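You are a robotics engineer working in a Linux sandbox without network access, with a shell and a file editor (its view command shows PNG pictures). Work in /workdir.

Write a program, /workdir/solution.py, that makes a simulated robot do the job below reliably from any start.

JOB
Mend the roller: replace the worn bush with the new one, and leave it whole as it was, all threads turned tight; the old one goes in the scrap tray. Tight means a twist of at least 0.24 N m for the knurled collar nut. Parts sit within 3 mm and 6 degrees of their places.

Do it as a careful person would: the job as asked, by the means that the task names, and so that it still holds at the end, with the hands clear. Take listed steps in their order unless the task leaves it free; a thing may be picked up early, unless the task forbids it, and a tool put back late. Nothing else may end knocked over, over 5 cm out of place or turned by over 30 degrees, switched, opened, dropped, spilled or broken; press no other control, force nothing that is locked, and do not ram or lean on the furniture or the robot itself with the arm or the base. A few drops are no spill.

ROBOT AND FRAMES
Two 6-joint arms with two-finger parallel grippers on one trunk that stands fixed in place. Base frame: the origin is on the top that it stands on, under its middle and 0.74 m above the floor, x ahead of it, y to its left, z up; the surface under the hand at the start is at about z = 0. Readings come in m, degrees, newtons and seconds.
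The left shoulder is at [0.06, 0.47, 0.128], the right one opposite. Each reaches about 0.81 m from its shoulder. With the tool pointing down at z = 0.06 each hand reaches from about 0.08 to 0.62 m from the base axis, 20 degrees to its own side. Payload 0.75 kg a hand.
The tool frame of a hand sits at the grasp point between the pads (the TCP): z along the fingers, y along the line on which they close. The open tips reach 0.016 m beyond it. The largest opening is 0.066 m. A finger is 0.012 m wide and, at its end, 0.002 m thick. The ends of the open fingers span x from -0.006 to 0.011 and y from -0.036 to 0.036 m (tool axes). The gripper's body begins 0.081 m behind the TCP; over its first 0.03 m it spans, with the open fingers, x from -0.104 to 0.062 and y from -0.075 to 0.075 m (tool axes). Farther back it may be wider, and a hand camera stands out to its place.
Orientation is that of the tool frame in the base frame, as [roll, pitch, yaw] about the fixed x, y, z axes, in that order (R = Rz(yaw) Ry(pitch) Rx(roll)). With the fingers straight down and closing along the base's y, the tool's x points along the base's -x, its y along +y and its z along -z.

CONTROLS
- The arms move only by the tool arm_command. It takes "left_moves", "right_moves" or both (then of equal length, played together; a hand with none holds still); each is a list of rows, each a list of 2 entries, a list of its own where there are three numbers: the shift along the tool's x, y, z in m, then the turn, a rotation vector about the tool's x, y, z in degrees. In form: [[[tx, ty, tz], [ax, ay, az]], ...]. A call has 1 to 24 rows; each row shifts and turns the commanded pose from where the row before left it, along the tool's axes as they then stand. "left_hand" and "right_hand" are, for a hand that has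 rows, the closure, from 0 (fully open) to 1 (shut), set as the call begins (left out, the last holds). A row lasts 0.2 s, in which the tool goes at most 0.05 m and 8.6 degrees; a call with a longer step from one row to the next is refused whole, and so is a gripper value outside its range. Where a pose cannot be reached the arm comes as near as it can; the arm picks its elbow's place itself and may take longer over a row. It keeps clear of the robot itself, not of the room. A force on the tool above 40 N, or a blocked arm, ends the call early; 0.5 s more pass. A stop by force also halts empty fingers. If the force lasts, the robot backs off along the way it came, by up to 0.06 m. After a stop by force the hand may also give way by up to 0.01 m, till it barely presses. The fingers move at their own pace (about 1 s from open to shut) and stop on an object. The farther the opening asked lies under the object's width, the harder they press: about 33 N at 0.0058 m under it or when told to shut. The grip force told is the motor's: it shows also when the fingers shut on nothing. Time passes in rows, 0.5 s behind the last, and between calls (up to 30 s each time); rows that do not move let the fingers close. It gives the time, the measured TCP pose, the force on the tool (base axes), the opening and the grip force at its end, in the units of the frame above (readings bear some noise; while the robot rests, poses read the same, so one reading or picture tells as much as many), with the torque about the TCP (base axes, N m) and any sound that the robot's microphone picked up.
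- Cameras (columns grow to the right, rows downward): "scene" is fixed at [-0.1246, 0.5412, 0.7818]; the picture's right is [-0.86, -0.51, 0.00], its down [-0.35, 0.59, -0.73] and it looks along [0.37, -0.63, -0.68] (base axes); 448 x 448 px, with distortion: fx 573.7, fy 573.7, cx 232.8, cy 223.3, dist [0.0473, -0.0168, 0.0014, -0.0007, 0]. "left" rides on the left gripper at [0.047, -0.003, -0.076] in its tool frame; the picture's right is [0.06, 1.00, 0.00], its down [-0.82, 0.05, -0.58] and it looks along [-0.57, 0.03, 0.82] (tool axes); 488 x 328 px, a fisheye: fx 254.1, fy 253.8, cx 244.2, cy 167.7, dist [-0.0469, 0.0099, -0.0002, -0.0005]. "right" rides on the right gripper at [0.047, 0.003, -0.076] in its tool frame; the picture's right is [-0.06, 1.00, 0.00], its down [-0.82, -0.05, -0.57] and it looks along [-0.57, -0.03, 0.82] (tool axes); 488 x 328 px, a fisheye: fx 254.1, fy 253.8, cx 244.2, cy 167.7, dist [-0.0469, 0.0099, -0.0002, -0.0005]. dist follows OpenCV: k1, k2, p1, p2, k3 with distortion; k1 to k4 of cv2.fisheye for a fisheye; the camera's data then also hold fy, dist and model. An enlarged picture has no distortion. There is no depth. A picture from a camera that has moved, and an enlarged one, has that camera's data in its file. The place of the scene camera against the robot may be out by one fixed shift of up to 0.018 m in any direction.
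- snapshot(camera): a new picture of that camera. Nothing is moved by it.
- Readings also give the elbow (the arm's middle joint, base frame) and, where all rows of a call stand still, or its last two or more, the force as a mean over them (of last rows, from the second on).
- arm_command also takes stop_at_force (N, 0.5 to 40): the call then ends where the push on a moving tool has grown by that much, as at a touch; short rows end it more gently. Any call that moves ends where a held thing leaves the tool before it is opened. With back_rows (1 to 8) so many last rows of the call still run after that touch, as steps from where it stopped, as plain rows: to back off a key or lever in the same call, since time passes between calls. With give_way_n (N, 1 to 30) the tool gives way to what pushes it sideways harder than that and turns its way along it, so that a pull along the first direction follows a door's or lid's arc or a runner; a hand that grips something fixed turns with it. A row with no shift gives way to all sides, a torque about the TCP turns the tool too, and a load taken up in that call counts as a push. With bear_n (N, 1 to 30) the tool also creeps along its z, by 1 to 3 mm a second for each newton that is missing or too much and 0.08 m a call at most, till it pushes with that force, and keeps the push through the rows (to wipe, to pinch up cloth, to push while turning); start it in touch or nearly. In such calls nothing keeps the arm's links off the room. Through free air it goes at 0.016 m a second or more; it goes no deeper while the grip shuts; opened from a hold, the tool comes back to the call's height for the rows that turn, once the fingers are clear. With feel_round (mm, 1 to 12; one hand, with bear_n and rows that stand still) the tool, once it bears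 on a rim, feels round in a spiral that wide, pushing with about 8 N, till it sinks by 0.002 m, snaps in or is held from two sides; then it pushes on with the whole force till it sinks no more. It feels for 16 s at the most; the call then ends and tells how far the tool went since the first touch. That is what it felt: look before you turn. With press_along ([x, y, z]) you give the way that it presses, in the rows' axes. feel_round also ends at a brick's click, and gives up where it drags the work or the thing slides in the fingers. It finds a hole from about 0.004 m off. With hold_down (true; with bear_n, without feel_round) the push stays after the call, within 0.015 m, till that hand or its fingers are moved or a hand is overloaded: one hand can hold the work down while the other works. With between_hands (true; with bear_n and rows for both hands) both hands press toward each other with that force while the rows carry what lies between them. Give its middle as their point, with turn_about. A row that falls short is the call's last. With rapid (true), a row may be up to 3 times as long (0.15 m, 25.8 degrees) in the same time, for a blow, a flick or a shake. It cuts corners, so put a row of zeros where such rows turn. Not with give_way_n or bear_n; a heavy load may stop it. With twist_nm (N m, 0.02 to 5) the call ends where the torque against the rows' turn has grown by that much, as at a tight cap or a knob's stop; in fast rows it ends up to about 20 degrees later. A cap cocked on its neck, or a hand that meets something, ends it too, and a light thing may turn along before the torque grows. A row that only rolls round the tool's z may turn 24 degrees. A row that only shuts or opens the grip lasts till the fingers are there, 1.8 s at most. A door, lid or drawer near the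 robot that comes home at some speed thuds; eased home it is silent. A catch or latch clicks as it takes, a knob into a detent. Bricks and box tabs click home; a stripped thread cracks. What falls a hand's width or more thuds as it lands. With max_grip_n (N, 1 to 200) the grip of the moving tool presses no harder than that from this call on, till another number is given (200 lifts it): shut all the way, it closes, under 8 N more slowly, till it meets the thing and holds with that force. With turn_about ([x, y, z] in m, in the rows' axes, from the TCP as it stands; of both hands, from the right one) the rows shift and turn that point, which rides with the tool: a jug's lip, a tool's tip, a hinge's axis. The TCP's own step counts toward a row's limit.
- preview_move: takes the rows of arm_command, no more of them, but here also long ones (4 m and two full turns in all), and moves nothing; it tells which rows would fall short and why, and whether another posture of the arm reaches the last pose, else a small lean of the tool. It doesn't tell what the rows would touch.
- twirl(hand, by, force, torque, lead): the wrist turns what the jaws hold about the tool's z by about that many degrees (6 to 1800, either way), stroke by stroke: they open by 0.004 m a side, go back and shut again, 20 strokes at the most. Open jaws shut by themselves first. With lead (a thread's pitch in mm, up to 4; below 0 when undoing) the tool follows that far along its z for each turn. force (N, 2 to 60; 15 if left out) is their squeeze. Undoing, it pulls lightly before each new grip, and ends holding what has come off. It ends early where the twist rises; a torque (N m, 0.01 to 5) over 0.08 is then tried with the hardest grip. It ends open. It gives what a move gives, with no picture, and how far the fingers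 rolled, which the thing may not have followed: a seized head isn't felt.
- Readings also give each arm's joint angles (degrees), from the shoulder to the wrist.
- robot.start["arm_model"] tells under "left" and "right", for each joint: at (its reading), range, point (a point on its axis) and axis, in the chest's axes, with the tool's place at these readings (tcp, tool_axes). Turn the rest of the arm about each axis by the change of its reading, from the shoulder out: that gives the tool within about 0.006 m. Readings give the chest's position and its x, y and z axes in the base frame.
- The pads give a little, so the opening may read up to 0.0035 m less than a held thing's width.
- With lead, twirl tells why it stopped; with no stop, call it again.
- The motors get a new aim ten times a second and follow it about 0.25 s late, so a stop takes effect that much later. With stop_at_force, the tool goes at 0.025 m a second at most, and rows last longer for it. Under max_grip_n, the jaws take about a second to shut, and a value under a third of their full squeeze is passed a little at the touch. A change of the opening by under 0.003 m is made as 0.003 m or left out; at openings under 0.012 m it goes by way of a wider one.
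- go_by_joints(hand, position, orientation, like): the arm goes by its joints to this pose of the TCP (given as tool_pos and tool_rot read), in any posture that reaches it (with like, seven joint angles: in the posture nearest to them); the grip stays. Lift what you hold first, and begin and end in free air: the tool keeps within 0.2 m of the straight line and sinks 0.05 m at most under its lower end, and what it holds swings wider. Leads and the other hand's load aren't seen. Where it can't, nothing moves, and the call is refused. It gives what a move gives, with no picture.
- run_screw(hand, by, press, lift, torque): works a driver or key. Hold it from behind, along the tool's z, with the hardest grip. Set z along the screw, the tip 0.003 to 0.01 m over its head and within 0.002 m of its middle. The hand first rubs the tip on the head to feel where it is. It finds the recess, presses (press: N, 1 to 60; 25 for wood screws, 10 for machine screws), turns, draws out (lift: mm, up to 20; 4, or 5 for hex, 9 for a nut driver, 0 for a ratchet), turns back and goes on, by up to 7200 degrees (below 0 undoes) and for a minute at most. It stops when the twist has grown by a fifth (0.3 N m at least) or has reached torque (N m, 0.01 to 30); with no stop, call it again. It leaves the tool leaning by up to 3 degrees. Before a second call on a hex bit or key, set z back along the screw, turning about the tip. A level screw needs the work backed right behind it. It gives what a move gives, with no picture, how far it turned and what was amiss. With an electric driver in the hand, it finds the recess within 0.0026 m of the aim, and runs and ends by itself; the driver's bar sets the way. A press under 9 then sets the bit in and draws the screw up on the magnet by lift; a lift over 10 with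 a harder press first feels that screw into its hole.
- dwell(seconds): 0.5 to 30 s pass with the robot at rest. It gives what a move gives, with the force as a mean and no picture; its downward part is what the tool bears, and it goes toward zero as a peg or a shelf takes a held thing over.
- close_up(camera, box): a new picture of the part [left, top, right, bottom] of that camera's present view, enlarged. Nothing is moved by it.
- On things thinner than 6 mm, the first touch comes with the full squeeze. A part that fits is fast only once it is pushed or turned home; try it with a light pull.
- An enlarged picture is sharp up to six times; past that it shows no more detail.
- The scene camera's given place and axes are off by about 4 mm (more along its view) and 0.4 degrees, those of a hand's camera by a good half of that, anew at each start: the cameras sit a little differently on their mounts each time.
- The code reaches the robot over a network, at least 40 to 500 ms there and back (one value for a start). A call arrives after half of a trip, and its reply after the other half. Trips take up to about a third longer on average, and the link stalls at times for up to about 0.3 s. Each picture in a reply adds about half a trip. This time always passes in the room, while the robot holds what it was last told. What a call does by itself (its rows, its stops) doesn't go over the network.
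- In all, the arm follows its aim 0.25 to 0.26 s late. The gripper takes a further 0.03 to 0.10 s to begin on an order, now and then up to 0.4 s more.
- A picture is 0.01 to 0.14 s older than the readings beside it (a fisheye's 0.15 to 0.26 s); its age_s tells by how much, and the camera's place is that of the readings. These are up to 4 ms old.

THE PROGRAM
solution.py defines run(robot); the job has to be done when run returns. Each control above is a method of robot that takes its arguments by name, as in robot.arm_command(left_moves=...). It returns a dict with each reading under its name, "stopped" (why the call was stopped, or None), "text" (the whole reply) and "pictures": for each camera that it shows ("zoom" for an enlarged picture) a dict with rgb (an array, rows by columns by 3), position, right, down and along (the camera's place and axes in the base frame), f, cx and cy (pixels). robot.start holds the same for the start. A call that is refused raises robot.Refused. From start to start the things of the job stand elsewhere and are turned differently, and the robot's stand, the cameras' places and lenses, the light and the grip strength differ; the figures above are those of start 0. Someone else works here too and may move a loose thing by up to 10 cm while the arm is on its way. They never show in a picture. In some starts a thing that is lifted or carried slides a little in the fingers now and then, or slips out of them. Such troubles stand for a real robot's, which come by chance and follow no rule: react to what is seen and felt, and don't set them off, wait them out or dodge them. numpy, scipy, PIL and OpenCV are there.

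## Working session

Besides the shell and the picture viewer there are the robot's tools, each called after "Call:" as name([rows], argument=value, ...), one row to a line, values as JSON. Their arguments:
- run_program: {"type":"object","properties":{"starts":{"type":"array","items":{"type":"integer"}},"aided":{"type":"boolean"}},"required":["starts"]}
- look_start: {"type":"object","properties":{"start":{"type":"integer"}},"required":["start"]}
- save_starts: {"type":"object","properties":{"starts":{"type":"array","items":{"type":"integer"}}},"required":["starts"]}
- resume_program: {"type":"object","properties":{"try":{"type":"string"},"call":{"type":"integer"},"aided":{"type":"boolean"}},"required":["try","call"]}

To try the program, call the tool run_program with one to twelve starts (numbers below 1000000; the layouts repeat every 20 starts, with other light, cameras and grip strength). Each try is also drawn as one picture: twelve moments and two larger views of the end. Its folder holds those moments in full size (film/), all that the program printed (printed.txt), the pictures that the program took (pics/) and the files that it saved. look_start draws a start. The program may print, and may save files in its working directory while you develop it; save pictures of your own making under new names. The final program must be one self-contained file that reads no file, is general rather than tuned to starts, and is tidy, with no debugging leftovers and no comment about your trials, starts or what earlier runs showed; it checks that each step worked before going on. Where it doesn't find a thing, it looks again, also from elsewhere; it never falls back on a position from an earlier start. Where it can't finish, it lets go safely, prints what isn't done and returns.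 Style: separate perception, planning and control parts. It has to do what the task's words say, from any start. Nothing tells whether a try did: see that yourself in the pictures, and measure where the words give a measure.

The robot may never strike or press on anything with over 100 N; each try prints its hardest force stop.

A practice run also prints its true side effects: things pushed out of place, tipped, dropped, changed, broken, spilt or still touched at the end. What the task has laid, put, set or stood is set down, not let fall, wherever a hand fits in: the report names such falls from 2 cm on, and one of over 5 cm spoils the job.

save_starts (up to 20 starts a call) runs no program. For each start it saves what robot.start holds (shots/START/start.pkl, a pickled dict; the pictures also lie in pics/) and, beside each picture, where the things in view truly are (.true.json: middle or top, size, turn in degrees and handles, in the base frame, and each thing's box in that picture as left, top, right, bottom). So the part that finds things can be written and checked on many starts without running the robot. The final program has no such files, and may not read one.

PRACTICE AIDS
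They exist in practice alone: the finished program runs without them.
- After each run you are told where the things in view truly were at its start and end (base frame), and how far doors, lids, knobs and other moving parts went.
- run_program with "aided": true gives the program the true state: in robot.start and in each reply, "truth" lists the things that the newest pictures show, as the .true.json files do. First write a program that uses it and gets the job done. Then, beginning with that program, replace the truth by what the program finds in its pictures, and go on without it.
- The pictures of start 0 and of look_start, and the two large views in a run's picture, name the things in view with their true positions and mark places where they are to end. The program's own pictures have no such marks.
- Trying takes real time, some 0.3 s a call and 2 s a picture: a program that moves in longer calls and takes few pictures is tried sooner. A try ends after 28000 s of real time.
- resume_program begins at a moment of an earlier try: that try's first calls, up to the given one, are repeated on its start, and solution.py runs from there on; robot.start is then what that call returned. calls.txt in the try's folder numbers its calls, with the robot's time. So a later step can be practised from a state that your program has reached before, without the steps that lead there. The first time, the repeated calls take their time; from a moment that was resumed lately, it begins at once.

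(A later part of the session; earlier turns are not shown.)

```bash
cd /workdir; cat src/a_base.py src/b_shapes.py src/d_plan.py
```

```text
"""Mend the bending roller: take its stack apart, swap the bush and build it up again.

The file has four parts: known shapes, perception, planning and control; the job's steps come last.
Lengths are in metres and angles in radians; poses are 4 x 4 matrices in the robot's base frame.
"""
from collections import Counter, namedtuple
from functools import cached_property

import cv2
import numpy as np
from scipy.spatial.transform import Rotation

DEG = np.pi / 180
UP = np.array([0.0, 0.0, 1.0])


class Trouble(Exception):
    """A step did not work out."""


def pose(R=None, p=None):
    T = np.eye(4)
    if R is not None:
        T[:3, :3] = R
    if p is not None:
        T[:3, 3] = p
    return T


def inv(T):
    return pose(T[:3, :3].T, -T[:3, :3].T @ T[:3, 3])


def apply(T, points):
    return np.asarray(points, float) @ T[:3, :3].T + T[:3, 3]


def turn(vector):
    return cv2.Rodrigues(np.asarray(vector, float))[0]


def turn_vector(R):
    return Rotation.from_matrix(R).as_rotvec()


def unit(v):
    v = np.asarray(v, float)
    return v / np.maximum(np.linalg.norm(v, axis=-1, keepdims=True), 1e-12)


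def from_axes(axes):
    u, _, vt = np.linalg.svd(np.array(axes, float).T)
    return u @ vt


def nudged(T, x):
    """T shifted by x[:3] and turned about its own origin by x[3:6], both in the parent's axes."""
    return pose(turn(x[3:6]) @ T[:3, :3], T[:3, 3] + x[:3])


def raised(T, by):
    return pose(p=UP * by) @ T


def lean(T):
    """The sine of the angle between a pose's z axis and the vertical."""
    return np.hypot(*T[:2, 2])


def topple(T):
    """The angle between a pose's z axis and straight up."""
    return np.arccos(np.clip(T[2, 2], -1, 1))


def distance(a, b):
    """How far apart points are as seen from above."""
    return np.linalg.norm((a - b)[..., :2], axis=-1)


def gap(A, B):
    """The nudge that takes pose A to pose B."""
    return np.r_[B[:3, 3] - A[:3, 3], turn_vector(B[:3, :3] @ A[:3, :3].T)]


def wrap(angle):
    return (angle + np.pi) % (2 * np.pi) - np.pi


def facing(yaw, tilt=0.0):
    """Tool axes with the fingers down, the camera looking along the heading yaw and the hand tilted that way."""
    return turn(UP * yaw) @ np.diag([-1.0, 1.0, -1.0]) @ turn([0, tilt, 0])


def heading(T):
    return np.arctan2(T[1, 1], T[0, 1]) - np.pi / 2


def grid(first, second, step, axes=(0, 1)):
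    """Shifts over two ranges along two of the axes."""
    a, b = np.meshgrid(*(np.arange(low, high + step / 2, step) for low, high in (first, second)))
    return a.reshape(-1, 1) * np.eye(3)[axes[0]] + b.reshape(-1, 1) * np.eye(3)[axes[1]]


def robust_fit(misfit, x, scale, prior=0, rounds=3):
    """Gauss-Newton with Cauchy weights; the last `prior` residuals keep their full weight."""
    x = np.array(x, float)
    for _ in range(rounds):
        r = misfit(x)
        J = np.array([(misfit(x + 1e-6 * e) - r) / 1e-6 for e in np.eye(len(x))]).T
        step = np.zeros(len(x))
        for _ in range(4):
            w = 1 / np.sqrt(1 + ((r + J @ step) / scale) ** 2)
            w[len(r) - prior:] = 1
            step = -np.linalg.lstsq(J * w[:, None], r * w, rcond=None)[0]
        x += step
    return x, (J * w[:, None]).T @ (J * w[:, None])

# ---------------------------------------------------------------------------------------------
# Known shapes
# ---------------------------------------------------------------------------------------------

# The roller, in a frame on the table under its pin, with y toward the big bending die.
PLATE_HALF, PLATE_Y, PLATE_RIM, PLATE_FOOT = 0.0998, (-0.0698, 0.1798), 0.0104, 0.001
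PLATE_CORNERS = np.array([[x, y, z] for x in (-PLATE_HALF, PLATE_HALF) for y in PLATE_Y for z in (0, PLATE_RIM)])
DISC_Y, DISC_RADIUS, DISC_RIM = 0.0549, 0.0934, 0.0334
DIE_Y, DIE_RADIUS, DIE_RIM = 0.0948, 0.0432, 0.0725
PLATE_TOP, DISC_TOP, DIE_TOP = 0.012, 0.034, 0.074
SHANK_RADIUS, SHANK_TOP, THREAD_TOP, PIN_TOP, PITCH = 0.010, 0.079, 0.098, 0.1145, 0.0015

TOP_HALF = (0.4, 0.7)  # the roller is bolted to the middle of the table, which stands against a wall
TRAY_HALF, TRAY_RIM, TRAY_FLOOR = (0.07, 0.055), 0.035, 0.004
LEAFLET_HALF, LEAFLET_TOP, LEAFLET_LEAN = 0.21, 0.267, 25 * DEG

# A finger in the tool frame, y counted from its inner face: a hull round it, and the ends of its outline's
# straight stretches (tip, heel of the tip, a point up its back, a point up its inner edge).
WIDEST, PAD = 0.066, np.array([0.003, 0, 0.006])
FINGER_HULL = np.array([[11, -1, 18], [-3, -1, 18], [11, 3, 18], [21, 0, -35], [21, 45, -35], [22, 60, -60],
                        [-30, 2, -80], [20, -1, -80], [-30, 60, -80]]) / 1000
FINGER_CORNERS = np.array([[8.9, 0.2, 16.2], [-1.5, 0.2, 16.2], [15.5, 18.2, -20], [-19.7, 4.7, -40]]) / 1000

# Colour changes across an edge, as weights on red, green and blue.
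ANY, BRIGHTER, LESS_RED, WARMER = (0, 0, 0), (0.5, 0.5, 0), (-1, 1, 0), (1, 0, -1)


class Part:
    """A turned part of the stack, in a frame at the middle of its foot; all sizes are given in mm.

    outer and inner are its profile as (radius, height) from the foot up. width is what the fingers span,
    seat the height of its foot on the roller, mouths the heights at which it meets a closer fit on its way there,
    hold the TCP's place (back from the axis, up from the foot) and tint the range of its colour.
    """

    def __init__(self, name, outer, inner, width, seat, mouths, hold, tint):
        self.name, self.tint = name, np.array(tint)
        self.outer, self.inner, self.mouths, self.hold = (np.array(sizes) / 1000 for sizes in (outer, inner, mouths, hold))
        self.width, self.seat = width / 1000, seat / 1000
        self.radius, self.height = max(self.outer[:, 0].max(), self.width / 2), self.outer[-1, 1]
        self.reversible, self.ribbed = self.outer[0, 0] == self.outer[-1, 0], self.radius > self.outer[:, 0].max()
        self.lying = np.pi / 2 + np.arctan2(self.radius - self.width / 2, self.height)

    def contains(self, points, margin=0.0001):
        r, z = np.hypot(points[..., 0], points[..., 1]), points[..., 2]
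        between = (r < np.interp(z, *self.outer.T[::-1]) - margin) & (r > np.interp(z, *self.inner.T[::-1]) + margin)
        return between & (z > margin) & (z < self.height - margin)

    def hull(self, margin=0.0):
        """Corners of a prism round the part."""
        r = self.radius + margin
        angles = np.arange(12) * np.pi / 6
        return np.array([[r * np.cos(a), r * np.sin(a), z] for a in angles for z in (-margin, self.height + margin)])

    @cached_property
    def skin(self):
        """Points over its outside."""
        heights = np.linspace(0, self.height, 12)
        return np.array([[r * np.cos(a), r * np.sin(a), z] for a in np.arange(16) * np.pi / 8
                         for r, z in zip(np.interp(heights, *self.outer.T[::-1]), heights)])

    def middle(self, place):
        return apply(place, UP * self.height / 2)

    def footprint(self, place):
        """Its radius as seen from above."""
        return np.hypot(self.radius, self.height / 2 * lean(place))

    def extent(self, place):
        """The heights of its lowest and its highest point."""
        axis, bulge = place[2, 3] + self.outer[:, 1] * place[2, 2], self.outer[:, 0] * lean(place)
        return (axis - bulge).min(), (axis + bulge).max()

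    def resting(self, spot, R):
        """Its pose when it is turned by R and rests on the spot."""
        place = pose(R, spot - R @ UP * self.height / 2)
        return raised(place, spot[2] - self.extent(place)[0])

    def postures(self):
        """The ways in which it can be turned when it rests on a level surface."""
        yaws = np.arange(0, 180 if self.reversible else 360, 15) * DEG
        on_its_side = [turn(UP * yaw) @ turn([0, self.lying, 0]) for yaw in yaws]
        return [np.eye(3)] + on_its_side + [turn([0, np.pi, 0])] * (not self.reversible)

    def attitudes(self, step):
        """Turns that point its axis every way, about a step apart."""
        tilts = np.arange(0, (np.pi / 2 if self.reversible else np.pi) + step / 2, step)
        return [turn(UP * yaw) @ turn([0, tilt, 0]) for tilt in tilts
                for yaw in np.linspace(0, 2 * np.pi, int(2 * np.pi * abs(np.sin(tilt)) / step) + 1, endpoint=False)]

    def flipped(self, place):
        """The pose with its two ends swapped."""
        return place @ pose(turn([np.pi, 0, 0]), UP * self.height)

    def turned_up(self, place, up):
        """The same pose, told from the other end if both are alike and its axis points away from up."""
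        return self.flipped(place) if self.reversible and place[:3, 2] @ up < 0 else place


BUSH_PROFILE = [(20, 0), (20, 4), (14, 4.01), (14, 43), (13, 44)], [(11.3, 0), (10.15, 1), (10.15, 43), (11.3, 44)]
CAP = Part("grease nipple cap", [(9, 0), (9, 14), (7, 16)], [(4.2, 0), (4.2, 11), (0, 11.01)],
           width=18, seat=105, mouths=[114.5], hold=(3, 19), tint=[(-0.15, 0.35, -1.0), (0.3, 2.5, 0.6)])
NUT = Part("collar nut", [(13, 0), (13, 4), (17.15, 4.01), (17.15, 16)], [(6, 0), (5.25, 0.75), (5.25, 15.25), (6, 16)],
           width=36, seat=89, mouths=[114.5, 98], hold=(0, 21), tint=[(-0.3, -0.6, -0.9), (0.1, 0.25, 0.6)])
COLLAR = Part("thrust collar", [(20.2, 0), (21, 0.8), (21, 9.2), (20.2, 10)], [(6.2, 0), (5.3, 0.9), (5.3, 9.1), (6.2, 10)],
              width=42, seat=79, mouths=[114.5, 98], hold=(3, 17.5), tint=[(-0.35, -0.7, -2.5), (0.1, 0.1, -0.45)])
SLEEVE = Part("steel sleeve", [(23.3, 0), (24.5, 1.2), (24.5, 38.8), (23.3, 40)], [(15.4, 0), (14.3, 1.1), (14.3, 38.9), (15.4, 40)],
              width=49, seat=38, mouths=[78], hold=(0, 30), tint=[(-0.3, -0.6, -1.3), (0.12, 0.25, 0.5)])
WORN_BUSH = Part("worn bush", *BUSH_PROFILE,
                 width=28, seat=34, mouths=[79], hold=(0, 34), tint=[(-0.02, -0.3, -2.2), (0.35, 0.22, -0.4)])
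NEW_BUSH = Part("new bush", *BUSH_PROFILE,
                width=28, seat=34, mouths=[79], hold=(0, 34), tint=[(0.14, 0.24, -1.6), (0.7, 1.6, 0.3)])
AS_FOUND = [WORN_BUSH, SLEEVE, COLLAR, NUT, CAP]
MENDED = [NEW_BUSH, SLEEVE, COLLAR, NUT, CAP]




# ---------------------------------------------------------------------------------------------
# Planning
# ---------------------------------------------------------------------------------------------

HOVER = 0.055
TILTS = (-55 * DEG, 40 * DEG)  # how far the hand can tilt, back and forth, with its fingers at the table


def from_cylinder(points, centre, radius, top):
    return np.maximum(distance(points, centre) - radius, points[..., 2] - top)


def from_box(points, frame, half, top):
    local = apply(inv(frame), points)
    return np.maximum(np.max(np.abs(local[..., :2]) - half, -1), local[..., 2] - top)


def from_rod(points, a, b, radius):
    along = np.clip((points - a) @ (b - a) / ((b - a) @ (b - a)), 0, 1)
    return np.linalg.norm(points - a - along[..., None] * (b - a), axis=-1) - radius


def hand_points(opening):
    """Points over the outside of the fingers, the gripper's body and the wrist, in the tool frame."""
    fingers = [(x, 500 * opening + y, z) for xs, ys, z in (((-2, 9), (1, 3), 16), ((-7, 12), (1, 11), 0), ((-14, 16), (3, 20), -20),
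                                                           ((-22, 22), (5, 42), -45)) for x in xs for y in ys]
    body = [(x, y, z) for z in (-81, -111, -150) for x, y in ((-104, 0), (-104, 30), (-75, 50), (-45, 75), (0, 75), (40, 75),
                                                              (55, 45), (66, 15), (0, 0), (-50, 0), (0, 40), (40, 0))]
    wrist = [(x, 30, z) for x in (-30, 30) for z in (-190, -230)]
    half = np.array(fingers + body + wrist) / 1000
    return np.vstack([half, half * [1, -1, 1]])


def endwise(held):
    """Whether a part at this pose in the tool frame has its ends between the fingers."""
    return abs(held[1, 2]) > 0.7


def between_pads(part, held):
    """Whether the fingers can be holding a part that is at this pose in the tool frame."""
    return from_rod(PAD, *apply(held, [0 * UP, part.height * UP]), 0.012 + part.radius * endwise(held)) < 0


def opening_for(part, held=np.eye(4), spare=0.024):
    return min((part.height if endwise(held) else part.width) + spare, WIDEST)


def between(a, b, t, spin):
    """The pose a share t of the way from a to b, turning by spin about the vertical."""
    rest = gap(pose(turn(UP * spin) @ a[:3, :3], a[:3, 3]), b)
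    return nudged(pose(turn(UP * spin * t) @ a[:3, :3], a[:3, 3]), rest * t)


def upright(T):
    """The same pose of the tool, but with the fingers straight down."""
    return pose(facing(heading(T)), T[:3, 3])


def above(T, height):
    """The tool's pose, raised so that its lowest point is no lower than the height."""
    return raised(T, max(0.0, height - apply(T, hand_points(WIDEST))[:, 2].min()))


def holding(part, place, yaw, tilt=0.0):
    """The tool's pose for gripping a part that rests at this pose."""
    if tilt == 0 and place[2, 2] > 0.9:
        return pose(facing(yaw), place[:3, 3]) @ pose(p=[-part.hold[0], 0, -part.hold[1]])
    by_the_ends = endwise(inv(pose(facing(yaw))) @ place)
    waist = apply(place, UP * (part.height / 2 if by_the_ends else max(part.height / 2, part.hold[1] - 0.006)))
    return above(pose(facing(yaw, tilt), waist) @ pose(p=-PAD), part.extent(place)[0] + 0.0025)


def righting(part, held):
    """The tilt of the hand that has the held part upright."""
    x, _, z = part.turned_up(held, -UP)[:3, 2]
    return np.pi / 2 if endwise(held) else np.arctan2(x, -z)


def setting_tilt(part, held):
    """The tilt of the hand for setting a held part down: upright if that can be done and matters, else as it will rest."""
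    if endwise(held):
        return 0.0
    tilts = wrap(righting(part, held) + np.array([0, part.lying, -part.lying, np.pi]))
    if part is WORN_BUSH:
        return min(tilts, key=abs)
    return np.clip(next(tilt for tilt in tilts if TILTS[0] - 14 * DEG < tilt < TILTS[1] + 14 * DEG), *TILTS)


def still_toppled(part, held):
    """How far from upright a held part is when it has been set down, if that matters."""
    return 0.0 if part is WORN_BUSH else abs(wrap(righting(part, held) - setting_tilt(part, held)))


def setting(part, held, spot, yaw):
    """The tool's pose that has the held part resting on the spot, or as low as the fingers let it get."""
    R = facing(yaw, setting_tilt(part, held))
    return above(part.resting(spot, R @ held[:3, :3]) @ inv(held), spot[2])


def threading(part, held, foot, yaw):
    """The tool's pose that has the held part truly upright, with its foot there."""
    held = part.turned_up(held, -UP)
    R = facing(yaw) @ turn(np.cross(held[:3, 2], -UP))
    return pose(R, foot - R @ held[:3, 3])


Grasp = namedtuple("Grasp", "pose room opening")


class Bench:
    """What rests where on the table and on the roller's pin, and the room that is left between."""

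    def __init__(self, roller, shoulders):
        self.roller, self.shoulders = roller, shoulders
        self.stack = {part: raised(roller, part.seat) for part in AS_FOUND}
        self.places = {}
        self.tray = self.leaflet = None
        self.mast = np.zeros(3)
        self.unusable = []

    def on_pin(self, height):
        return self.roller[:3, 3] + UP * height

    def stack_solids(self):
        return [(SHANK_RADIUS, SHANK_TOP), (0.005, PIN_TOP)] + [(part.radius, part.extent(place)[1]) for part, place in self.stack.items()]

    def cylinders(self):
        """The round things that are known, as (x, y, radius, low, high)."""
        solids = [(apply(self.roller, [0, DISC_Y, 0]), DISC_RADIUS, PLATE_TOP, DISC_TOP),
                  (apply(self.roller, [0, DIE_Y, 0]), DIE_RADIUS, DISC_TOP, DIE_TOP),
                  (apply(self.roller, [0, DIE_Y, 0]), 0.011, DIE_TOP, DIE_TOP + 0.009), (self.mast, 0.05, 0, 0.115)]
        solids += [(self.on_pin(0), radius, DISC_TOP, top) for radius, top in self.stack_solids()]
        solids += [(part.middle(place), part.footprint(place), *part.extent(place)) for part, place in self.places.items()]
        solids += [(shoulder, 0.11, 0, 0.03) for shoulder in self.shoulders]
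        return np.array([(*centre[:2], *sizes) for centre, *sizes in solids])

    def solids(self):
        """The corners of the plate and of the round things."""
        round_things = [np.vstack([ring([x, y, z], radius, 36, ANY).points for z in heights]) for x, y, radius, *heights in self.cylinders()]
        return [apply(self.roller, PLATE_CORNERS)] + round_things

    def in_tray(self, point):
        return self.tray is not None and from_box(point, self.tray, TRAY_HALF, TRAY_RIM) < 0

    def ground(self, points):
        """The height of the surface under each point."""
        flat, disc, die = points * [1, 1, 0], apply(self.roller, [0, DISC_Y, 0]), apply(self.roller, [0, DIE_Y, 0])
        on_plate = from_box(flat, pose(self.roller[:3, :3], disc), (PLATE_HALF, PLATE_Y[1] - DISC_Y), 1) < 0
        return np.select([distance(flat, die) < DIE_RADIUS, distance(flat, disc) < DISC_RADIUS, on_plate, self.in_tray(flat)],
                         [DIE_TOP, DISC_TOP, PLATE_TOP, TRAY_FLOOR], 0.0)

    def on_ground(self, point):
        return np.array([*point[:2], self.ground(point)])

    def from_edge(self, points):
        """How far in from the table's edge each point is."""
        return np.min(TOP_HALF - np.abs(apply(inv(self.roller), points)[..., :2]), -1)

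    def from_roller(self, points):
        return np.min([from_box(points, self.roller @ pose(p=[0, DISC_Y, 0]), (PLATE_HALF, PLATE_Y[1] - DISC_Y), PLATE_TOP),
                       from_cylinder(points, apply(self.roller, [0, DISC_Y, 0]), DISC_RADIUS, DISC_TOP),
                       from_cylinder(points, apply(self.roller, [0, DIE_Y, 0]), DIE_RADIUS, DIE_TOP),
                       from_cylinder(points, apply(self.roller, [0, DIE_Y, 0]), 0.012, DIE_TOP + 0.009)], 0)

    def from_mast(self, points):
        return from_rod(points, self.mast + [-0.01, 0, 0.11], self.mast + [-0.22, 0, 0.7], 0.03)

    def from_robot(self, points):
        gaps = [from_cylinder(points, self.mast, 0.058, 0.05), from_cylinder(points, self.mast, 0.046, 0.115), self.from_mast(points)]
        for shoulder in self.shoulders:
            gaps += [from_cylinder(points, shoulder, 0.115, 0.03), from_cylinder(points, shoulder, 0.065, 0.2),
                     from_box(points, pose(p=shoulder * [1, 1, 0] - [0.12, 0, 0]), (0.1, 0.06), 0.07)]
        return np.min(gaps, 0)

    def from_leaflet(self, points):
        if self.leaflet is None:
            return np.ones(points.shape[:-1])
        x, y, z = np.moveaxis(apply(inv(self.leaflet), points), -1, 0)
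        face = z * np.sin(LEAFLET_LEAN) - x * np.cos(LEAFLET_LEAN) - 0.008
        return np.max([face, np.abs(y) - LEAFLET_HALF - 0.015, z - LEAFLET_TOP, x - 0.22], 0)

    def room(self, points, ignore=()):
        """How far each point is from the nearest thing, leaving out the parts, "pin" or "tray" named."""
        wall = TOP_HALF[0] - apply(inv(self.roller), points)[..., 0]
        gaps = [wall, self.from_roller(points), self.from_robot(points), self.from_leaflet(points)]
        gaps += [from_cylinder(points, part.middle(place), part.footprint(place), part.extent(place)[1])
                 for part, place in self.places.items() if part not in ignore]
        if "pin" not in ignore:
            gaps += [from_cylinder(points, self.roller[:3, 3], *solid) for solid in self.stack_solids()]
        if self.tray is not None and "tray" not in ignore:
            walls = from_box(points, self.tray, np.add(TRAY_HALF, 0.005), TRAY_RIM)
            gaps.append(np.maximum(walls, -from_box(points, self.tray, np.subtract(TRAY_HALF, 0.008), 1)))
        return np.min(gaps, 0)

    def forearm_room(self, chain, wrists):
        return self.from_mast(chain.forearm(wrists)).min(0) - 0.045

    def ease(self, chain, spots):
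        """How much reach, and room beside the mast, an arm has to spare for working at these spots."""
        over = spots * [1, 1, 0] + UP * 0.09
        return np.minimum(chain.spare_reach(over), self.forearm_room(chain, over + UP * chain.hand_length) - 0.025)

    def clearance(self, chain, poses, points, ignore=()):
        """The least room round the forearm and round points that ride with the tool, for each pose."""
        poses = np.array(poses)
        room = self.room(np.einsum("nij,mj->nmi", poses[:, :3, :3], points) + poses[:, None, :3, 3], ignore).min(1)
        return np.minimum(room, self.forearm_room(chain, poses[:, :3, 3] - poses[:, :3, 2] * chain.hand_length))

    def best_pose(self, chain, poses, costs, opening, ignore):
        """Of these poses, the cheapest that the hand can come down to with room to spare, and that room."""
        there, *over = (self.clearance(chain, [raised(T, z) for T in poses], hand_points(opening), ignore) for z in (0, 0.012, 0.035, 0.06))
        room = np.where(there < 0, there - 0.01, np.minimum(np.min(over, 0), there + 0.008))
        for i in np.argsort(costs - np.minimum(room, 0.015)):
            if chain.reaches(poses[i]) and chain.reaches(upright(raised(poses[i], HOVER))):
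                return poses[i], room[i]
        return None, -np.inf

    def best_heading(self, chain, tool_at, opening, ignore, liked=0.0):
        """The pose tool_at(yaw) with room to spare whose heading is nearest the liked one, and that room."""
        turns = np.arange(-180, 180, 15) * DEG
        return self.best_pose(chain, [tool_at(liked + angle) for angle in turns], 0.002 * np.abs(turns), opening, ignore)

    def best_grasp(self, chain, part, place, across=0.0, spare=0.024):
        """The best grasp of a part at this pose; a toppled part is taken at a tilt that lets the hand stand it up."""
        stays = place[2, 2] > 0.9 or part is WORN_BUSH
        yaws = np.arange(-180, 180, 15) * DEG if lean(place) < 0.15 else np.arctan2(*place[1::-1, 2]) + across + np.array([0, np.pi])
        poses, costs = [], []
        for tilt in np.array([0, -15, 15, -30, 30, 40, -45, -55]) * DEG:
            for yaw in yaws:
                poses.append(holding(part, place, yaw, tilt))
                left = still_toppled(part, inv(poses[-1]) @ place)
                costs.append(0.001 * abs(wrap(yaw)) + (0.02 if stays else 0.002) * abs(tilt) + 0.01 * left)
        opening = opening_for(part, inv(poses[0]) @ place, spare)
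        return Grasp(*self.best_pose(chain, poses, np.array(costs), opening, [part]), opening)

    def grasp(self, chain, part):
        """How to take a loose part; where room is short the fingers open less, or take a lying part by its ends."""
        place, grasps = self.places[part], []
        for across in [0.0] + [np.pi / 2] * bool(lean(place) > 0.9):
            for spare in (0.024, 0.016, 0.009):
                grasps.append(self.best_grasp(chain, part, place, across, spare))
                if grasps[-1].room > 0.001:
                    return grasps[-1]
        grasp = max(grasps, key=lambda grasp: grasp.room)
        if grasp.room < -0.018:
            raise Trouble(f"the hand has no room to take the {part.name}")
        return grasp

    def free_spots(self, part, chains, near, avoid=(), wanted=0.05):
        """Spots for a part that each of the arms reaches, those with the wanted room and near a point first."""
        spots = TABLE[::2, ::2].reshape(-1, 3)
        room = np.where(self.ground(spots) > 0, 0, self.room(spots, [part]))
        for other in [place[:3, 3] for p, place in self.places.items() if p is not part] + self.unusable + list(avoid):
            room = np.minimum(room, distance(spots, other) - 0.035)
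        cost = distance(spots, near) + 8 * np.maximum(wanted - room, 0)
        cost += 4 * np.maximum(0.09 - self.from_robot(spots), 0) + 4 * np.maximum(0.1 - self.from_leaflet(spots), 0)
        usable = (room > part.radius + 0.008) & (self.from_edge(spots) > 0.08)
        for chain in chains:
            usable &= (self.ease(chain, spots) > 0) & (distance(spots, chain.shoulder) > 0.19)
        return spots[usable][np.argsort(cost[usable])]

    def parking(self, chain, part, held, taker, near, avoid=()):
        """The spot and the heading at which an arm is to set a held part down for the taker to take it up again.

        A part that the arm cannot yet stand up goes where its next grasp will right it further.
        """
        left = still_toppled(part, held)
        plain = abs(setting_tilt(part, held)) < 20 * DEG and left < 45 * DEG
        for spot in self.free_spots(part, [chain, taker], near, avoid, 0.05 if plain else 0.09)[:400 if plain else None:1 if plain else 5]:
            liked = 0.0 if plain else chain.bearing(spot) + np.pi / 2 * (not endwise(held))
            T, room = self.best_heading(chain, lambda yaw: setting(part, held, spot, yaw), WIDEST, [part], liked)
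            if room > 0.01:
                grasp, room, _ = self.best_grasp(taker, part, T @ held)
                if room > 0.01 and (taker is not chain or still_toppled(part, inv(grasp) @ T @ held) < max(left - 45 * DEG, 20 * DEG)):
                    return spot, heading(T)
        raise Trouble(f"there is no room to set the {part.name} down")

    def lookout(self, chain, target, yaw, height, points, aside=0.0):
        """A pose with room round it from which the hand's camera sees the target, that far to one side."""
        yaw = chain.bearing(target) + np.clip(wrap(yaw - chain.bearing(target)), -135 * DEG, 135 * DEG)
        spots = target * [1, 1, 0] + grid((-0.21, 0.21), (-0.21, 0.21), 0.03) @ turn(-UP * yaw) + UP * height
        spots = np.array([chain.within_reach(spot) for spot in spots])
        poses = [pose(facing(yaw), spot) for spot in spots]
        ahead, left, _ = ((spots - target) @ turn(UP * yaw)).T
        cost = np.hypot(2 * ahead, np.abs(left) - aside) + 30 * np.maximum(0.025 - self.clearance(chain, poses, points), 0)
        cost += 10 * (distance(spots, chain.shoulder) < 0.2) + 10 * ~np.array([chain.reaches(T) for T in poses])
        return poses[np.argmin(cost + 0.05 * distance(spots, chain.shoulder))]

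    def way(self, chain, start, goal, points):
        """Poses by which the hand, with these points riding on it, gets from start to goal with room to spare."""
        def cost(stops):
            samples = [between(a, b, t, chain.spin(a, b)) for a, b in zip([start] + stops, stops) for t in np.linspace(0, 1, 10)]
            steps = np.linalg.norm(np.diff([T[:3, 3] for T in samples], axis=0), axis=1) + 0.002
            room = np.minimum(self.clearance(chain, samples, points), [apply(T, points)[:, 2].min() - 0.025 for T in samples])
            room = np.minimum(room, [distance(T[:3, 3], chain.shoulder) - 0.14 for T in samples])
            round_the_back = np.abs(np.diff([chain.bearing(T[:3, 3]) for T in samples])).max() > np.pi
            return np.sum(steps * (1 + (np.maximum(0.025 - room[1:], 0) / 0.005) ** 2)) + 1000 * round_the_back

        options = [[goal]]
        for height in (0.1, 0.14, 0.17, 0.2, 0.25, 0.31):
            first, last = (chain.moved(T, [*T[:2, 3], max(height, T[2, 3])]) for T in (start, goal))
            options.append([first, last, goal])
            options += [[first, chain.moved(T, [x, (start[1, 3] + goal[1, 3]) / 2, height]), last, goal]
                        for x in (0.16, 0.22) for T in (start, goal)]
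            bearings = np.linspace(chain.bearing(start[:3, 3]), chain.bearing(goal[:3, 3]), 4)
            drawn_in = [chain.shoulder * [1, 1, 0] + [0.24 * np.cos(a), 0.24 * np.sin(a), height] for a in bearings]
            options.append([first] + [chain.moved(first, spot) for spot in drawn_in] + [last, goal])
        return min(options, key=cost)

    def stroke(self, chain):
        """The widest range of headings through which the hand can turn the nut."""
        yaws = np.arange(-155, 156, 10) * DEG + chain.bearing(self.roller[:3, 3])
        poses = [holding(NUT, raised(self.roller, NUT.seat), yaw) for yaw in yaws]
        room = self.clearance(chain, poses, hand_points(NUT.width + 0.016), ["pin"])
        runs = [(i, j) for i in range(len(yaws)) for j in range(i + 6, min(i + 25, len(yaws)))]
        i, j = max(runs, key=lambda run: min(room[run[0]:run[1] + 1].min(), 0.02) + 0.0005 * (run[1] - run[0])
                   + 1e-5 * np.cos(yaws[run[1]]))
        return yaws[i], yaws[j]
```

```bash
cd /workdir; cat src/e_arm.py
```

```text
# ---------------------------------------------------------------------------------------------
# Control
# ---------------------------------------------------------------------------------------------

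STILL = [[0, 0, 0], [0, 0, 0]]
MOST_ROLL, MOST_SWING = 157 * DEG, 165 * DEG


class Slip(Trouble):
    """A hand has lost what it held."""

    def __init__(self, arm, part):
        super().__init__(f"the {part.name} slipped from the {arm.side} hand")
        self.part, self.near = part, (arm.pose[:3, 3] + arm.came_from) / 2


class Chain:
    """An arm's kinematics."""

    def __init__(self, start, side):
        model = start["arm_model"][side]
        chest = pose(from_axes(start["chest axes"]), start["chest position"])
        self.live = [i for i, axis in enumerate(model["axis"]) if np.linalg.norm(axis) > 0.5]
        self.at = np.radians(model["at"])[self.live]
        self.limits = np.radians(model["range"])[self.live]
        self.axes = unit(np.array(model["axis"])[self.live] @ chest[:3, :3].T)
        self.points = apply(chest, np.array(model["point"])[self.live])
        self.tool_at = chest @ pose(from_axes(model["tool_axes"]), model["tcp"])
        self.shoulder, elbow, wrist = self.points[[1, 2, 4]]
        self.link = (np.linalg.norm(elbow - self.shoulder) + np.linalg.norm(wrist - elbow)) / 2
        self.span = 2 * self.link - 0.025
        upper, fore = unit([elbow - self.shoulder, wrist - elbow])
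        self.straight_elbow = self.at[2] - np.arctan2(np.cross(upper, fore) @ self.axes[2], upper @ fore)
        self.hand_length = np.linalg.norm(self.tool_at[:3, 3] - wrist)
        self.roll_sense = -np.sign(self.axes[5] @ self.tool_at[:3, 2])

    def bearing(self, position):
        return np.arctan2(*(position - self.shoulder)[1::-1])

    def roll(self, T):
        """How far the wrist is turned from the middle of its range, with the hand pointing down at T."""
        return wrap(heading(T) - self.bearing(T[:3, 3]))

    def spin(self, a, b):
        """The turn about the vertical that takes the hand from a to b within its wrist's range."""
        return self.roll(b) - self.roll(a) + wrap(self.bearing(b[:3, 3]) - self.bearing(a[:3, 3]))

    def moved(self, T, position):
        """The pose within reach that is nearest the position and has the wrist as it is at T."""
        position = self.within_reach(np.array(position))
        return pose(turn(UP * (self.bearing(position) - self.bearing(T[:3, 3]))) @ T[:3, :3], position)

    def swung_out(self, T, angle):
        """The pose T, swung round the shoulder away from the other arm."""
        swing = pose(turn(UP * angle * np.sign(self.shoulder[1])), self.shoulder)
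        return swing @ pose(p=-self.shoulder) @ T

    def spare_reach(self, positions):
        """How much farther the arm could comfortably stretch, with the fingers pointing down."""
        return self.span - np.linalg.norm(positions + UP * self.hand_length - self.shoulder, axis=-1)

    def forearm(self, wrists):
        """Points along the forearm, for each place of the wrist."""
        out = wrists - self.shoulder
        rise = np.sqrt(np.maximum(self.link**2 - np.sum(out**2, -1, keepdims=True) / 4, 0))
        elbows = self.shoulder + out / 2 + rise * unit(UP - unit(out) * unit(out)[..., 2:])
        return wrists + np.multiply.outer(np.linspace(0, 0.75, 6), elbows - wrists)

    def within_reach(self, position):
        """The position, drawn in toward the shoulder's upright axis as far as needed."""
        out = (position - self.shoulder) * [1, 1, 0]
        rise = position[2] + self.hand_length - self.shoulder[2]
        return position - unit(out) * max(np.linalg.norm(out) - np.sqrt(self.span**2 - rise**2), 0)

    def allows(self, q, margin=0.0):
        return np.all((q > self.limits[:, 0] + margin) & (q < self.limits[:, 1] - margin))

    def reaches(self, T):
        """Whether the hand gets to T with the joints well within their ranges and the wrist well bent."""
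        if lean(T) < 0.1:
            return abs(self.roll(T)) <= MOST_ROLL and abs(self.bearing(T[:3, 3])) <= MOST_SWING
        swing = self.bearing(T[:3, 3]) * self.axes[0, 2]
        q = self.joints(T, np.array([swing, 20 * DEG, 90 * DEG, 0, 70 * DEG, self.roll(T) * self.roll_sense]))
        return np.abs(gap(self.tool(q), T)).max() < 1e-4 and self.allows(q, 12 * DEG) and q[2] > 25 * DEG and q[4] > 25 * DEG

    def frames(self, q):
        """The tool's pose and each joint's axis and point at the joint angles q."""
        T, axes, points = np.eye(4), [], []
        for axis, point, angle in zip(self.axes, self.points, q - self.at):
            axes.append(T[:3, :3] @ axis)
            points.append(apply(T, point))
            R = turn(axis * angle)
            T = T @ pose(R, point - R @ point)
        return T @ self.tool_at, np.array(axes), np.array(points)

    def tool(self, q):
        return self.frames(q)[0]

    def joints(self, T, q):
        """The joint angles near q that put the tool at T, or as near to it as they can."""
        q = np.r_[q[:2], max(q[2], self.straight_elbow + 5 * DEG), q[3:]]
        for _ in range(40):
            now, axes, points = self.frames(q)
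            miss = gap(now, T)
            if np.abs(miss).max() < 1e-6:
                break
            J = np.c_[np.cross(axes, now[:3, 3] - points), axes].T
            step = np.linalg.solve(J.T @ J + 1e-5 * np.eye(6), J.T @ miss)
            q = q + step * min(1.0, 0.4 / max(np.abs(step).max(), 1e-9))
        return q


class Calibration:
    """Where a hand truly is at given joint readings, learned from its sightings of the roller.

    A Kalman filter holds joint offsets, a shift of the arm's base, a nudge of the camera's mount,
    and a local error that fades with the distance from the last sighting.
    """

    LOCAL = np.r_[[0.001] * 3, [0.25 * DEG] * 3]
    SPREAD = np.r_[[3 * DEG] * 6, 0.012, 0.012, 0.004, [0.5 * DEG] * 3, [0.0003] * 3, [0.15 * DEG] * 3, LOCAL]

    def __init__(self, chain, mount):
        self.chain, self.mount = chain, mount
        self.x, self.cover = np.zeros(24), np.diag(self.SPREAD**2)
        self.sighted_at, self.sightings = None, 0

    def fade(self, q):
        if self.sighted_at is None:
            return 0.0
        return np.exp(-np.linalg.norm((q - self.sighted_at) * [2.5, 2.5, 2.5, 1, 1, 0.6]))

    def base(self, x):
        shoulder = pose(p=self.chain.shoulder)
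        return nudged(shoulder, x[6:12]) @ inv(shoulder)

    def tool(self, q, x=None):
        x = self.x if x is None else x
        return nudged(self.base(x) @ self.chain.tool(q + x[:6]), x[18:] * self.fade(q))

    def eye(self, x=None):
        """The camera's pose in the tool frame."""
        return nudged(self.mount, (self.x if x is None else x)[12:18])

    def camera(self, q, x=None):
        return self.tool(q, x) @ self.eye(x)

    def joints(self, T, q):
        for _ in range(2):
            plain = inv(self.base(self.x)) @ nudged(T, -self.x[18:] * self.fade(q))
            q = self.chain.joints(plain, q + self.x[:6]) - self.x[:6]
        return q

    def expect(self, q):
        """Move the filter on to q; gives the camera's pose and how it hangs on the parameters."""
        keep = np.r_[np.ones(18), np.full(6, 0.97 * self.fade(q))]
        self.x, self.sighted_at = self.x * keep, q
        self.cover = self.cover * np.outer(keep, keep) + np.diag((1 - keep**2) * self.SPREAD**2)
        camera = self.camera(q)
        return camera, np.array([gap(camera, self.camera(q, self.x + 1e-6 * e)) / 1e-6 for e in np.eye(24)]).T

    def learn(self, q, slopes, camera, cover):
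        """Take in that the camera is at this pose, with this remaining covariance."""
        before = slopes @ self.cover @ slopes.T
        gain = self.cover @ slopes.T @ np.linalg.inv(before)
        for _ in range(4):
            self.x = self.x + gain @ gap(self.camera(q), camera)
        self.cover = self.cover - gain @ (before - cover) @ gain.T
        self.sightings += 1


class Arm:
    """Moves one hand to true poses, making up for the play that friction gives each joint."""

    def __init__(self, robot, side):
        self.robot, self.side = robot, side
        self.chain = Chain(robot.start, side)
        self.take(robot.start)
        self.aim = self.q
        self.play = np.ones(6)
        self.doubt = np.tile(np.diag([(0.4 * DEG) ** 2, 0.3**2]), (6, 1, 1))
        self.given_mount = inv(self.read) @ View(robot.start["pictures"][side]).given
        self.calibration = Calibration(self.chain, self.given_mount)
        self.part = self.held = None
        self.rest_pose = pose(facing(0), self.chain.shoulder * [1, 0.9, 0] + [0.19, 0, 0.33])
        self.came_from, self.sounds = self.pose[:3, 3], ""

    def take(self, reply):
        self.reply = reply
        reading = lambda name: np.array(reply[f"{self.side}_{name}"], float)
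        self.read = pose(Rotation.from_euler("xyz", reading("tool_rot"), degrees=True).as_matrix(), reading("tool_pos"))
        self.q = self.chain.joints(self.read, np.radians(reading("joint angles"))[self.chain.live])
        self.opening, self.force, self.twist = float(reading("opening")), reading("wrist_force"), reading("torque")[2]

    @property
    def pose(self):
        return self.calibration.tool(self.q)

    def points(self):
        """Points over the hand and what it holds, in the tool frame."""
        return np.vstack([hand_points(self.opening)] + ([] if self.part is None else [apply(self.held, self.part.hull())]))

    def band(self, q):
        """How far each joint usually trails its aim."""
        reach = np.linalg.norm((self.chain.tool(q)[:3, 3] - self.chain.shoulder)[:2])
        return np.array([0.18, 0.2 + 2.0 * reach, 0.42, 0.2, 0.26, 0.2]) * DEG

    def play_rows(self, rows, aim, grip=None, **options):
        """Send rows that end at the joint aim; tells whether all of them ran."""
        options[f"{self.side}_moves"], self.came_from = rows, self.pose[:3, 3]
        if grip is not None:
            options[f"{self.side}_hand"] = float(np.clip(1 - grip / WIDEST, 0, 1))
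        try:
            self.take(self.robot.arm_command(**options))
        except self.robot.Refused as refusal:
            raise Trouble(f"a move of the {self.side} arm was refused: {refusal}") from refusal
        self.aim = aim
        self.sounds += str(self.reply.get("heard", ""))
        if self.reply["stopped"]:
            self.forget_aim()
        if self.part is not None and ("left the tool" in str(self.reply["stopped"]) or not self.grips(self.part, self.held)):
            part, self.part = self.part, None
            raise Slip(self, part)
        return not self.reply["stopped"]

    def send(self, aims, **options):
        """Pass through these joint aims, in rows and calls no longer than the robot takes."""
        step = lambda a, b: gap(np.eye(4), inv(self.chain.tool(a)) @ self.chain.tool(b))
        stops = [self.aim]
        for a, b in zip([self.aim] + aims, aims):
            count = int(np.linalg.norm(step(a, b).reshape(2, 3) / [[0.045], [8 * DEG]], axis=1).max()) + 1
            stops += [a + (b - a) * k / count for k in range(1, count + 1)]
        rows = [(step(a, b).reshape(2, 3) / [[1], [DEG]]).tolist() for a, b in zip(stops, stops[1:])]
        return all(self.play_rows(rows[i:i + 24], stops[i + len(rows[i:i + 24])], **options) for i in range(0, len(rows), 24))

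    def roll(self, angle, step=20 * DEG, **options):
        """Turn the wrist alone, anticlockwise as seen from above; tells whether it turned all the way."""
        calls = int(np.ceil(abs(angle) / step / 23))
        count = int(np.ceil(abs(angle) / step / calls))
        rows = [[[0, 0, 0], [0, 0, -angle / calls / count / DEG]]] * count + [STILL]
        return all(self.play_rows(rows, self.aim + np.eye(6)[5] * self.chain.roll_sense * angle / calls, **options) for _ in range(calls))

    def grips(self, part, held):
        least, most = (part.height, part.height) if endwise(held) else (part.width, 2 * part.radius)
        return least - 0.005 < self.opening < most + 0.003

    def forget_aim(self):
        self.aim = self.q
        self.doubt[:, 0, 0] += (0.5 * DEG) ** 2

    def route(self, T, pace):
        """Joint angles along the straight way to T."""
        start = self.pose
        spin = self.chain.spin(start, T)
        rest = gap(pose(turn(UP * spin) @ start[:3, :3], start[:3, 3]), T)
        count = int(np.ceil(max(np.linalg.norm(rest[:3]) / pace, (abs(spin) + np.linalg.norm(rest[3:])) / (6.5 * DEG), 1)))
        way = [self.q]
        for t in np.arange(1, count + 1) / count:
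            way.append(self.calibration.joints(between(start, T, t, spin), way[-1]))
        return way

    def follow(self, way, free=True, **options):
        """Lead each joint along the way by its play, and learn that play from where the joint ends."""
        band = self.band(way[-1])
        lead, sense, aims = self.aim - way[0], np.zeros(6), []
        for before, q in zip(way, way[1:]):
            moving = np.abs(q - before) > 0.05 * DEG / (len(way) - 1)
            sense = np.where(moving, np.sign(q - before), sense)
            lead = np.where(moving, sense * self.play * self.band(q), lead)
            if not aims:
                aims.append(before + np.where(moving, 0.8 * lead, lead))
            aims.append(q + lead)
        rest = way[-1] + np.where(sense == 0, lead, 0.3 * lead)
        if not self.send(aims + [aims[-1]] * 2 + [rest], **options):
            return False
        self.doubt[:, 0, 0] += (0.05 * DEG + 0.03 * np.abs(way[-1] - way[0]).max()) ** 2
        self.doubt[:, 1, 1] += 0.03**2
        if free:
            slope = np.c_[np.abs(sense), sense * band]
            spread = np.einsum("jab,jb->ja", self.doubt, slope)
            gain = spread / (np.sum(slope * spread, 1) + (0.05 * DEG) ** 2)[:, None]
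            self.doubt -= gain[:, :, None] * spread[:, None, :]
            shift, growth = gain.T * (way[-1] - self.q)
            self.aim, self.play = self.aim - shift, np.clip(self.play + growth, 0.3, 2.0)
        return True

    def go(self, T, pace=0.03, free=True, **options):
        """One straight move to T. Unless it is meant to be free of contact, it tells whether it ran to its end."""
        for _ in range(8):
            way = self.route(T, pace)
            if not self.chain.allows(way[-1]):
                raise Trouble(f"a pose is out of the {self.side} arm's range")
            ran = self.follow(way[:20], free, **options)
            if free and not ran:
                raise Trouble(f"the {self.side} arm was stopped on its way")
            if self.miss(self.calibration.tool(way[:20][-1])) > 0.06 and ran:
                self.forget_aim()
                self.follow(self.route(self.calibration.tool(way[0]), pace), free=False)
                self.forget_aim()
                raise Trouble(f"the {self.side} arm did not follow")
            if len(way) <= 20 or not ran:
                break
        return ran

    def miss(self, T):
        error = gap(self.pose, T)
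        return np.linalg.norm(error[:3]) + 0.04 * np.linalg.norm(error[3:])

    def settle(self, T, within=0.001, tries=6, **options):
        """Go to T and correct till the hand is that near to it."""
        for _ in range(tries):
            if self.miss(T) < within:
                break
            self.go(T, **options)
        if self.miss(T) > within + 0.006:
            raise Trouble(f"something is in the way of the {self.side} hand")

    @property
    def give(self):
        """How far the arm yields to about 10 N from below."""
        return np.clip(0.04 * distance(self.pose[:3, 3], self.chain.shoulder) ** 2, 0.002, 0.0065)

    def touch_down(self, T, deepest):
        """Lower the hand toward T, and past it if need be, and tell whether what it holds is felt to stand."""
        if self.pose[2, 3] > T[2, 3] + 0.006 and not self.go(raised(T, 0.005), pace=0.005, free=False):
            return False
        unloaded, step = self.force[2], max(self.give / 2, 0.0015)
        for depth in np.arange(self.give / 2, deepest + 2 * self.give, step):
            before = self.pose[2, 3]
            if not self.go(raised(T, -depth), pace=0.002, free=False):
                break
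            lag, push = self.pose[2, 3] - T[2, 3] + depth, self.force[2] - unloaded
            note("push", depth, lag, before - self.pose[2, 3], push, self.give)
            halted = before - self.pose[2, 3] < 0.4 * step and (lag > self.give or push > 5)
            if halted or push > 9 and lag > 0.3 * self.give:
                return True
        return False

    def feel_in(self):
        """Bear straight down with the held part and feel round till it sinks in."""
        self.play_rows([STILL] * 3, self.aim, bear_n=5, feel_round=3, press_along=(-UP @ self.pose[:3, :3]).tolist())
        self.forget_aim()

    def grip(self, opening):
        """Open or shut the fingers, and stop pressing on anything."""
        self.send([self.q], grip=opening)
```

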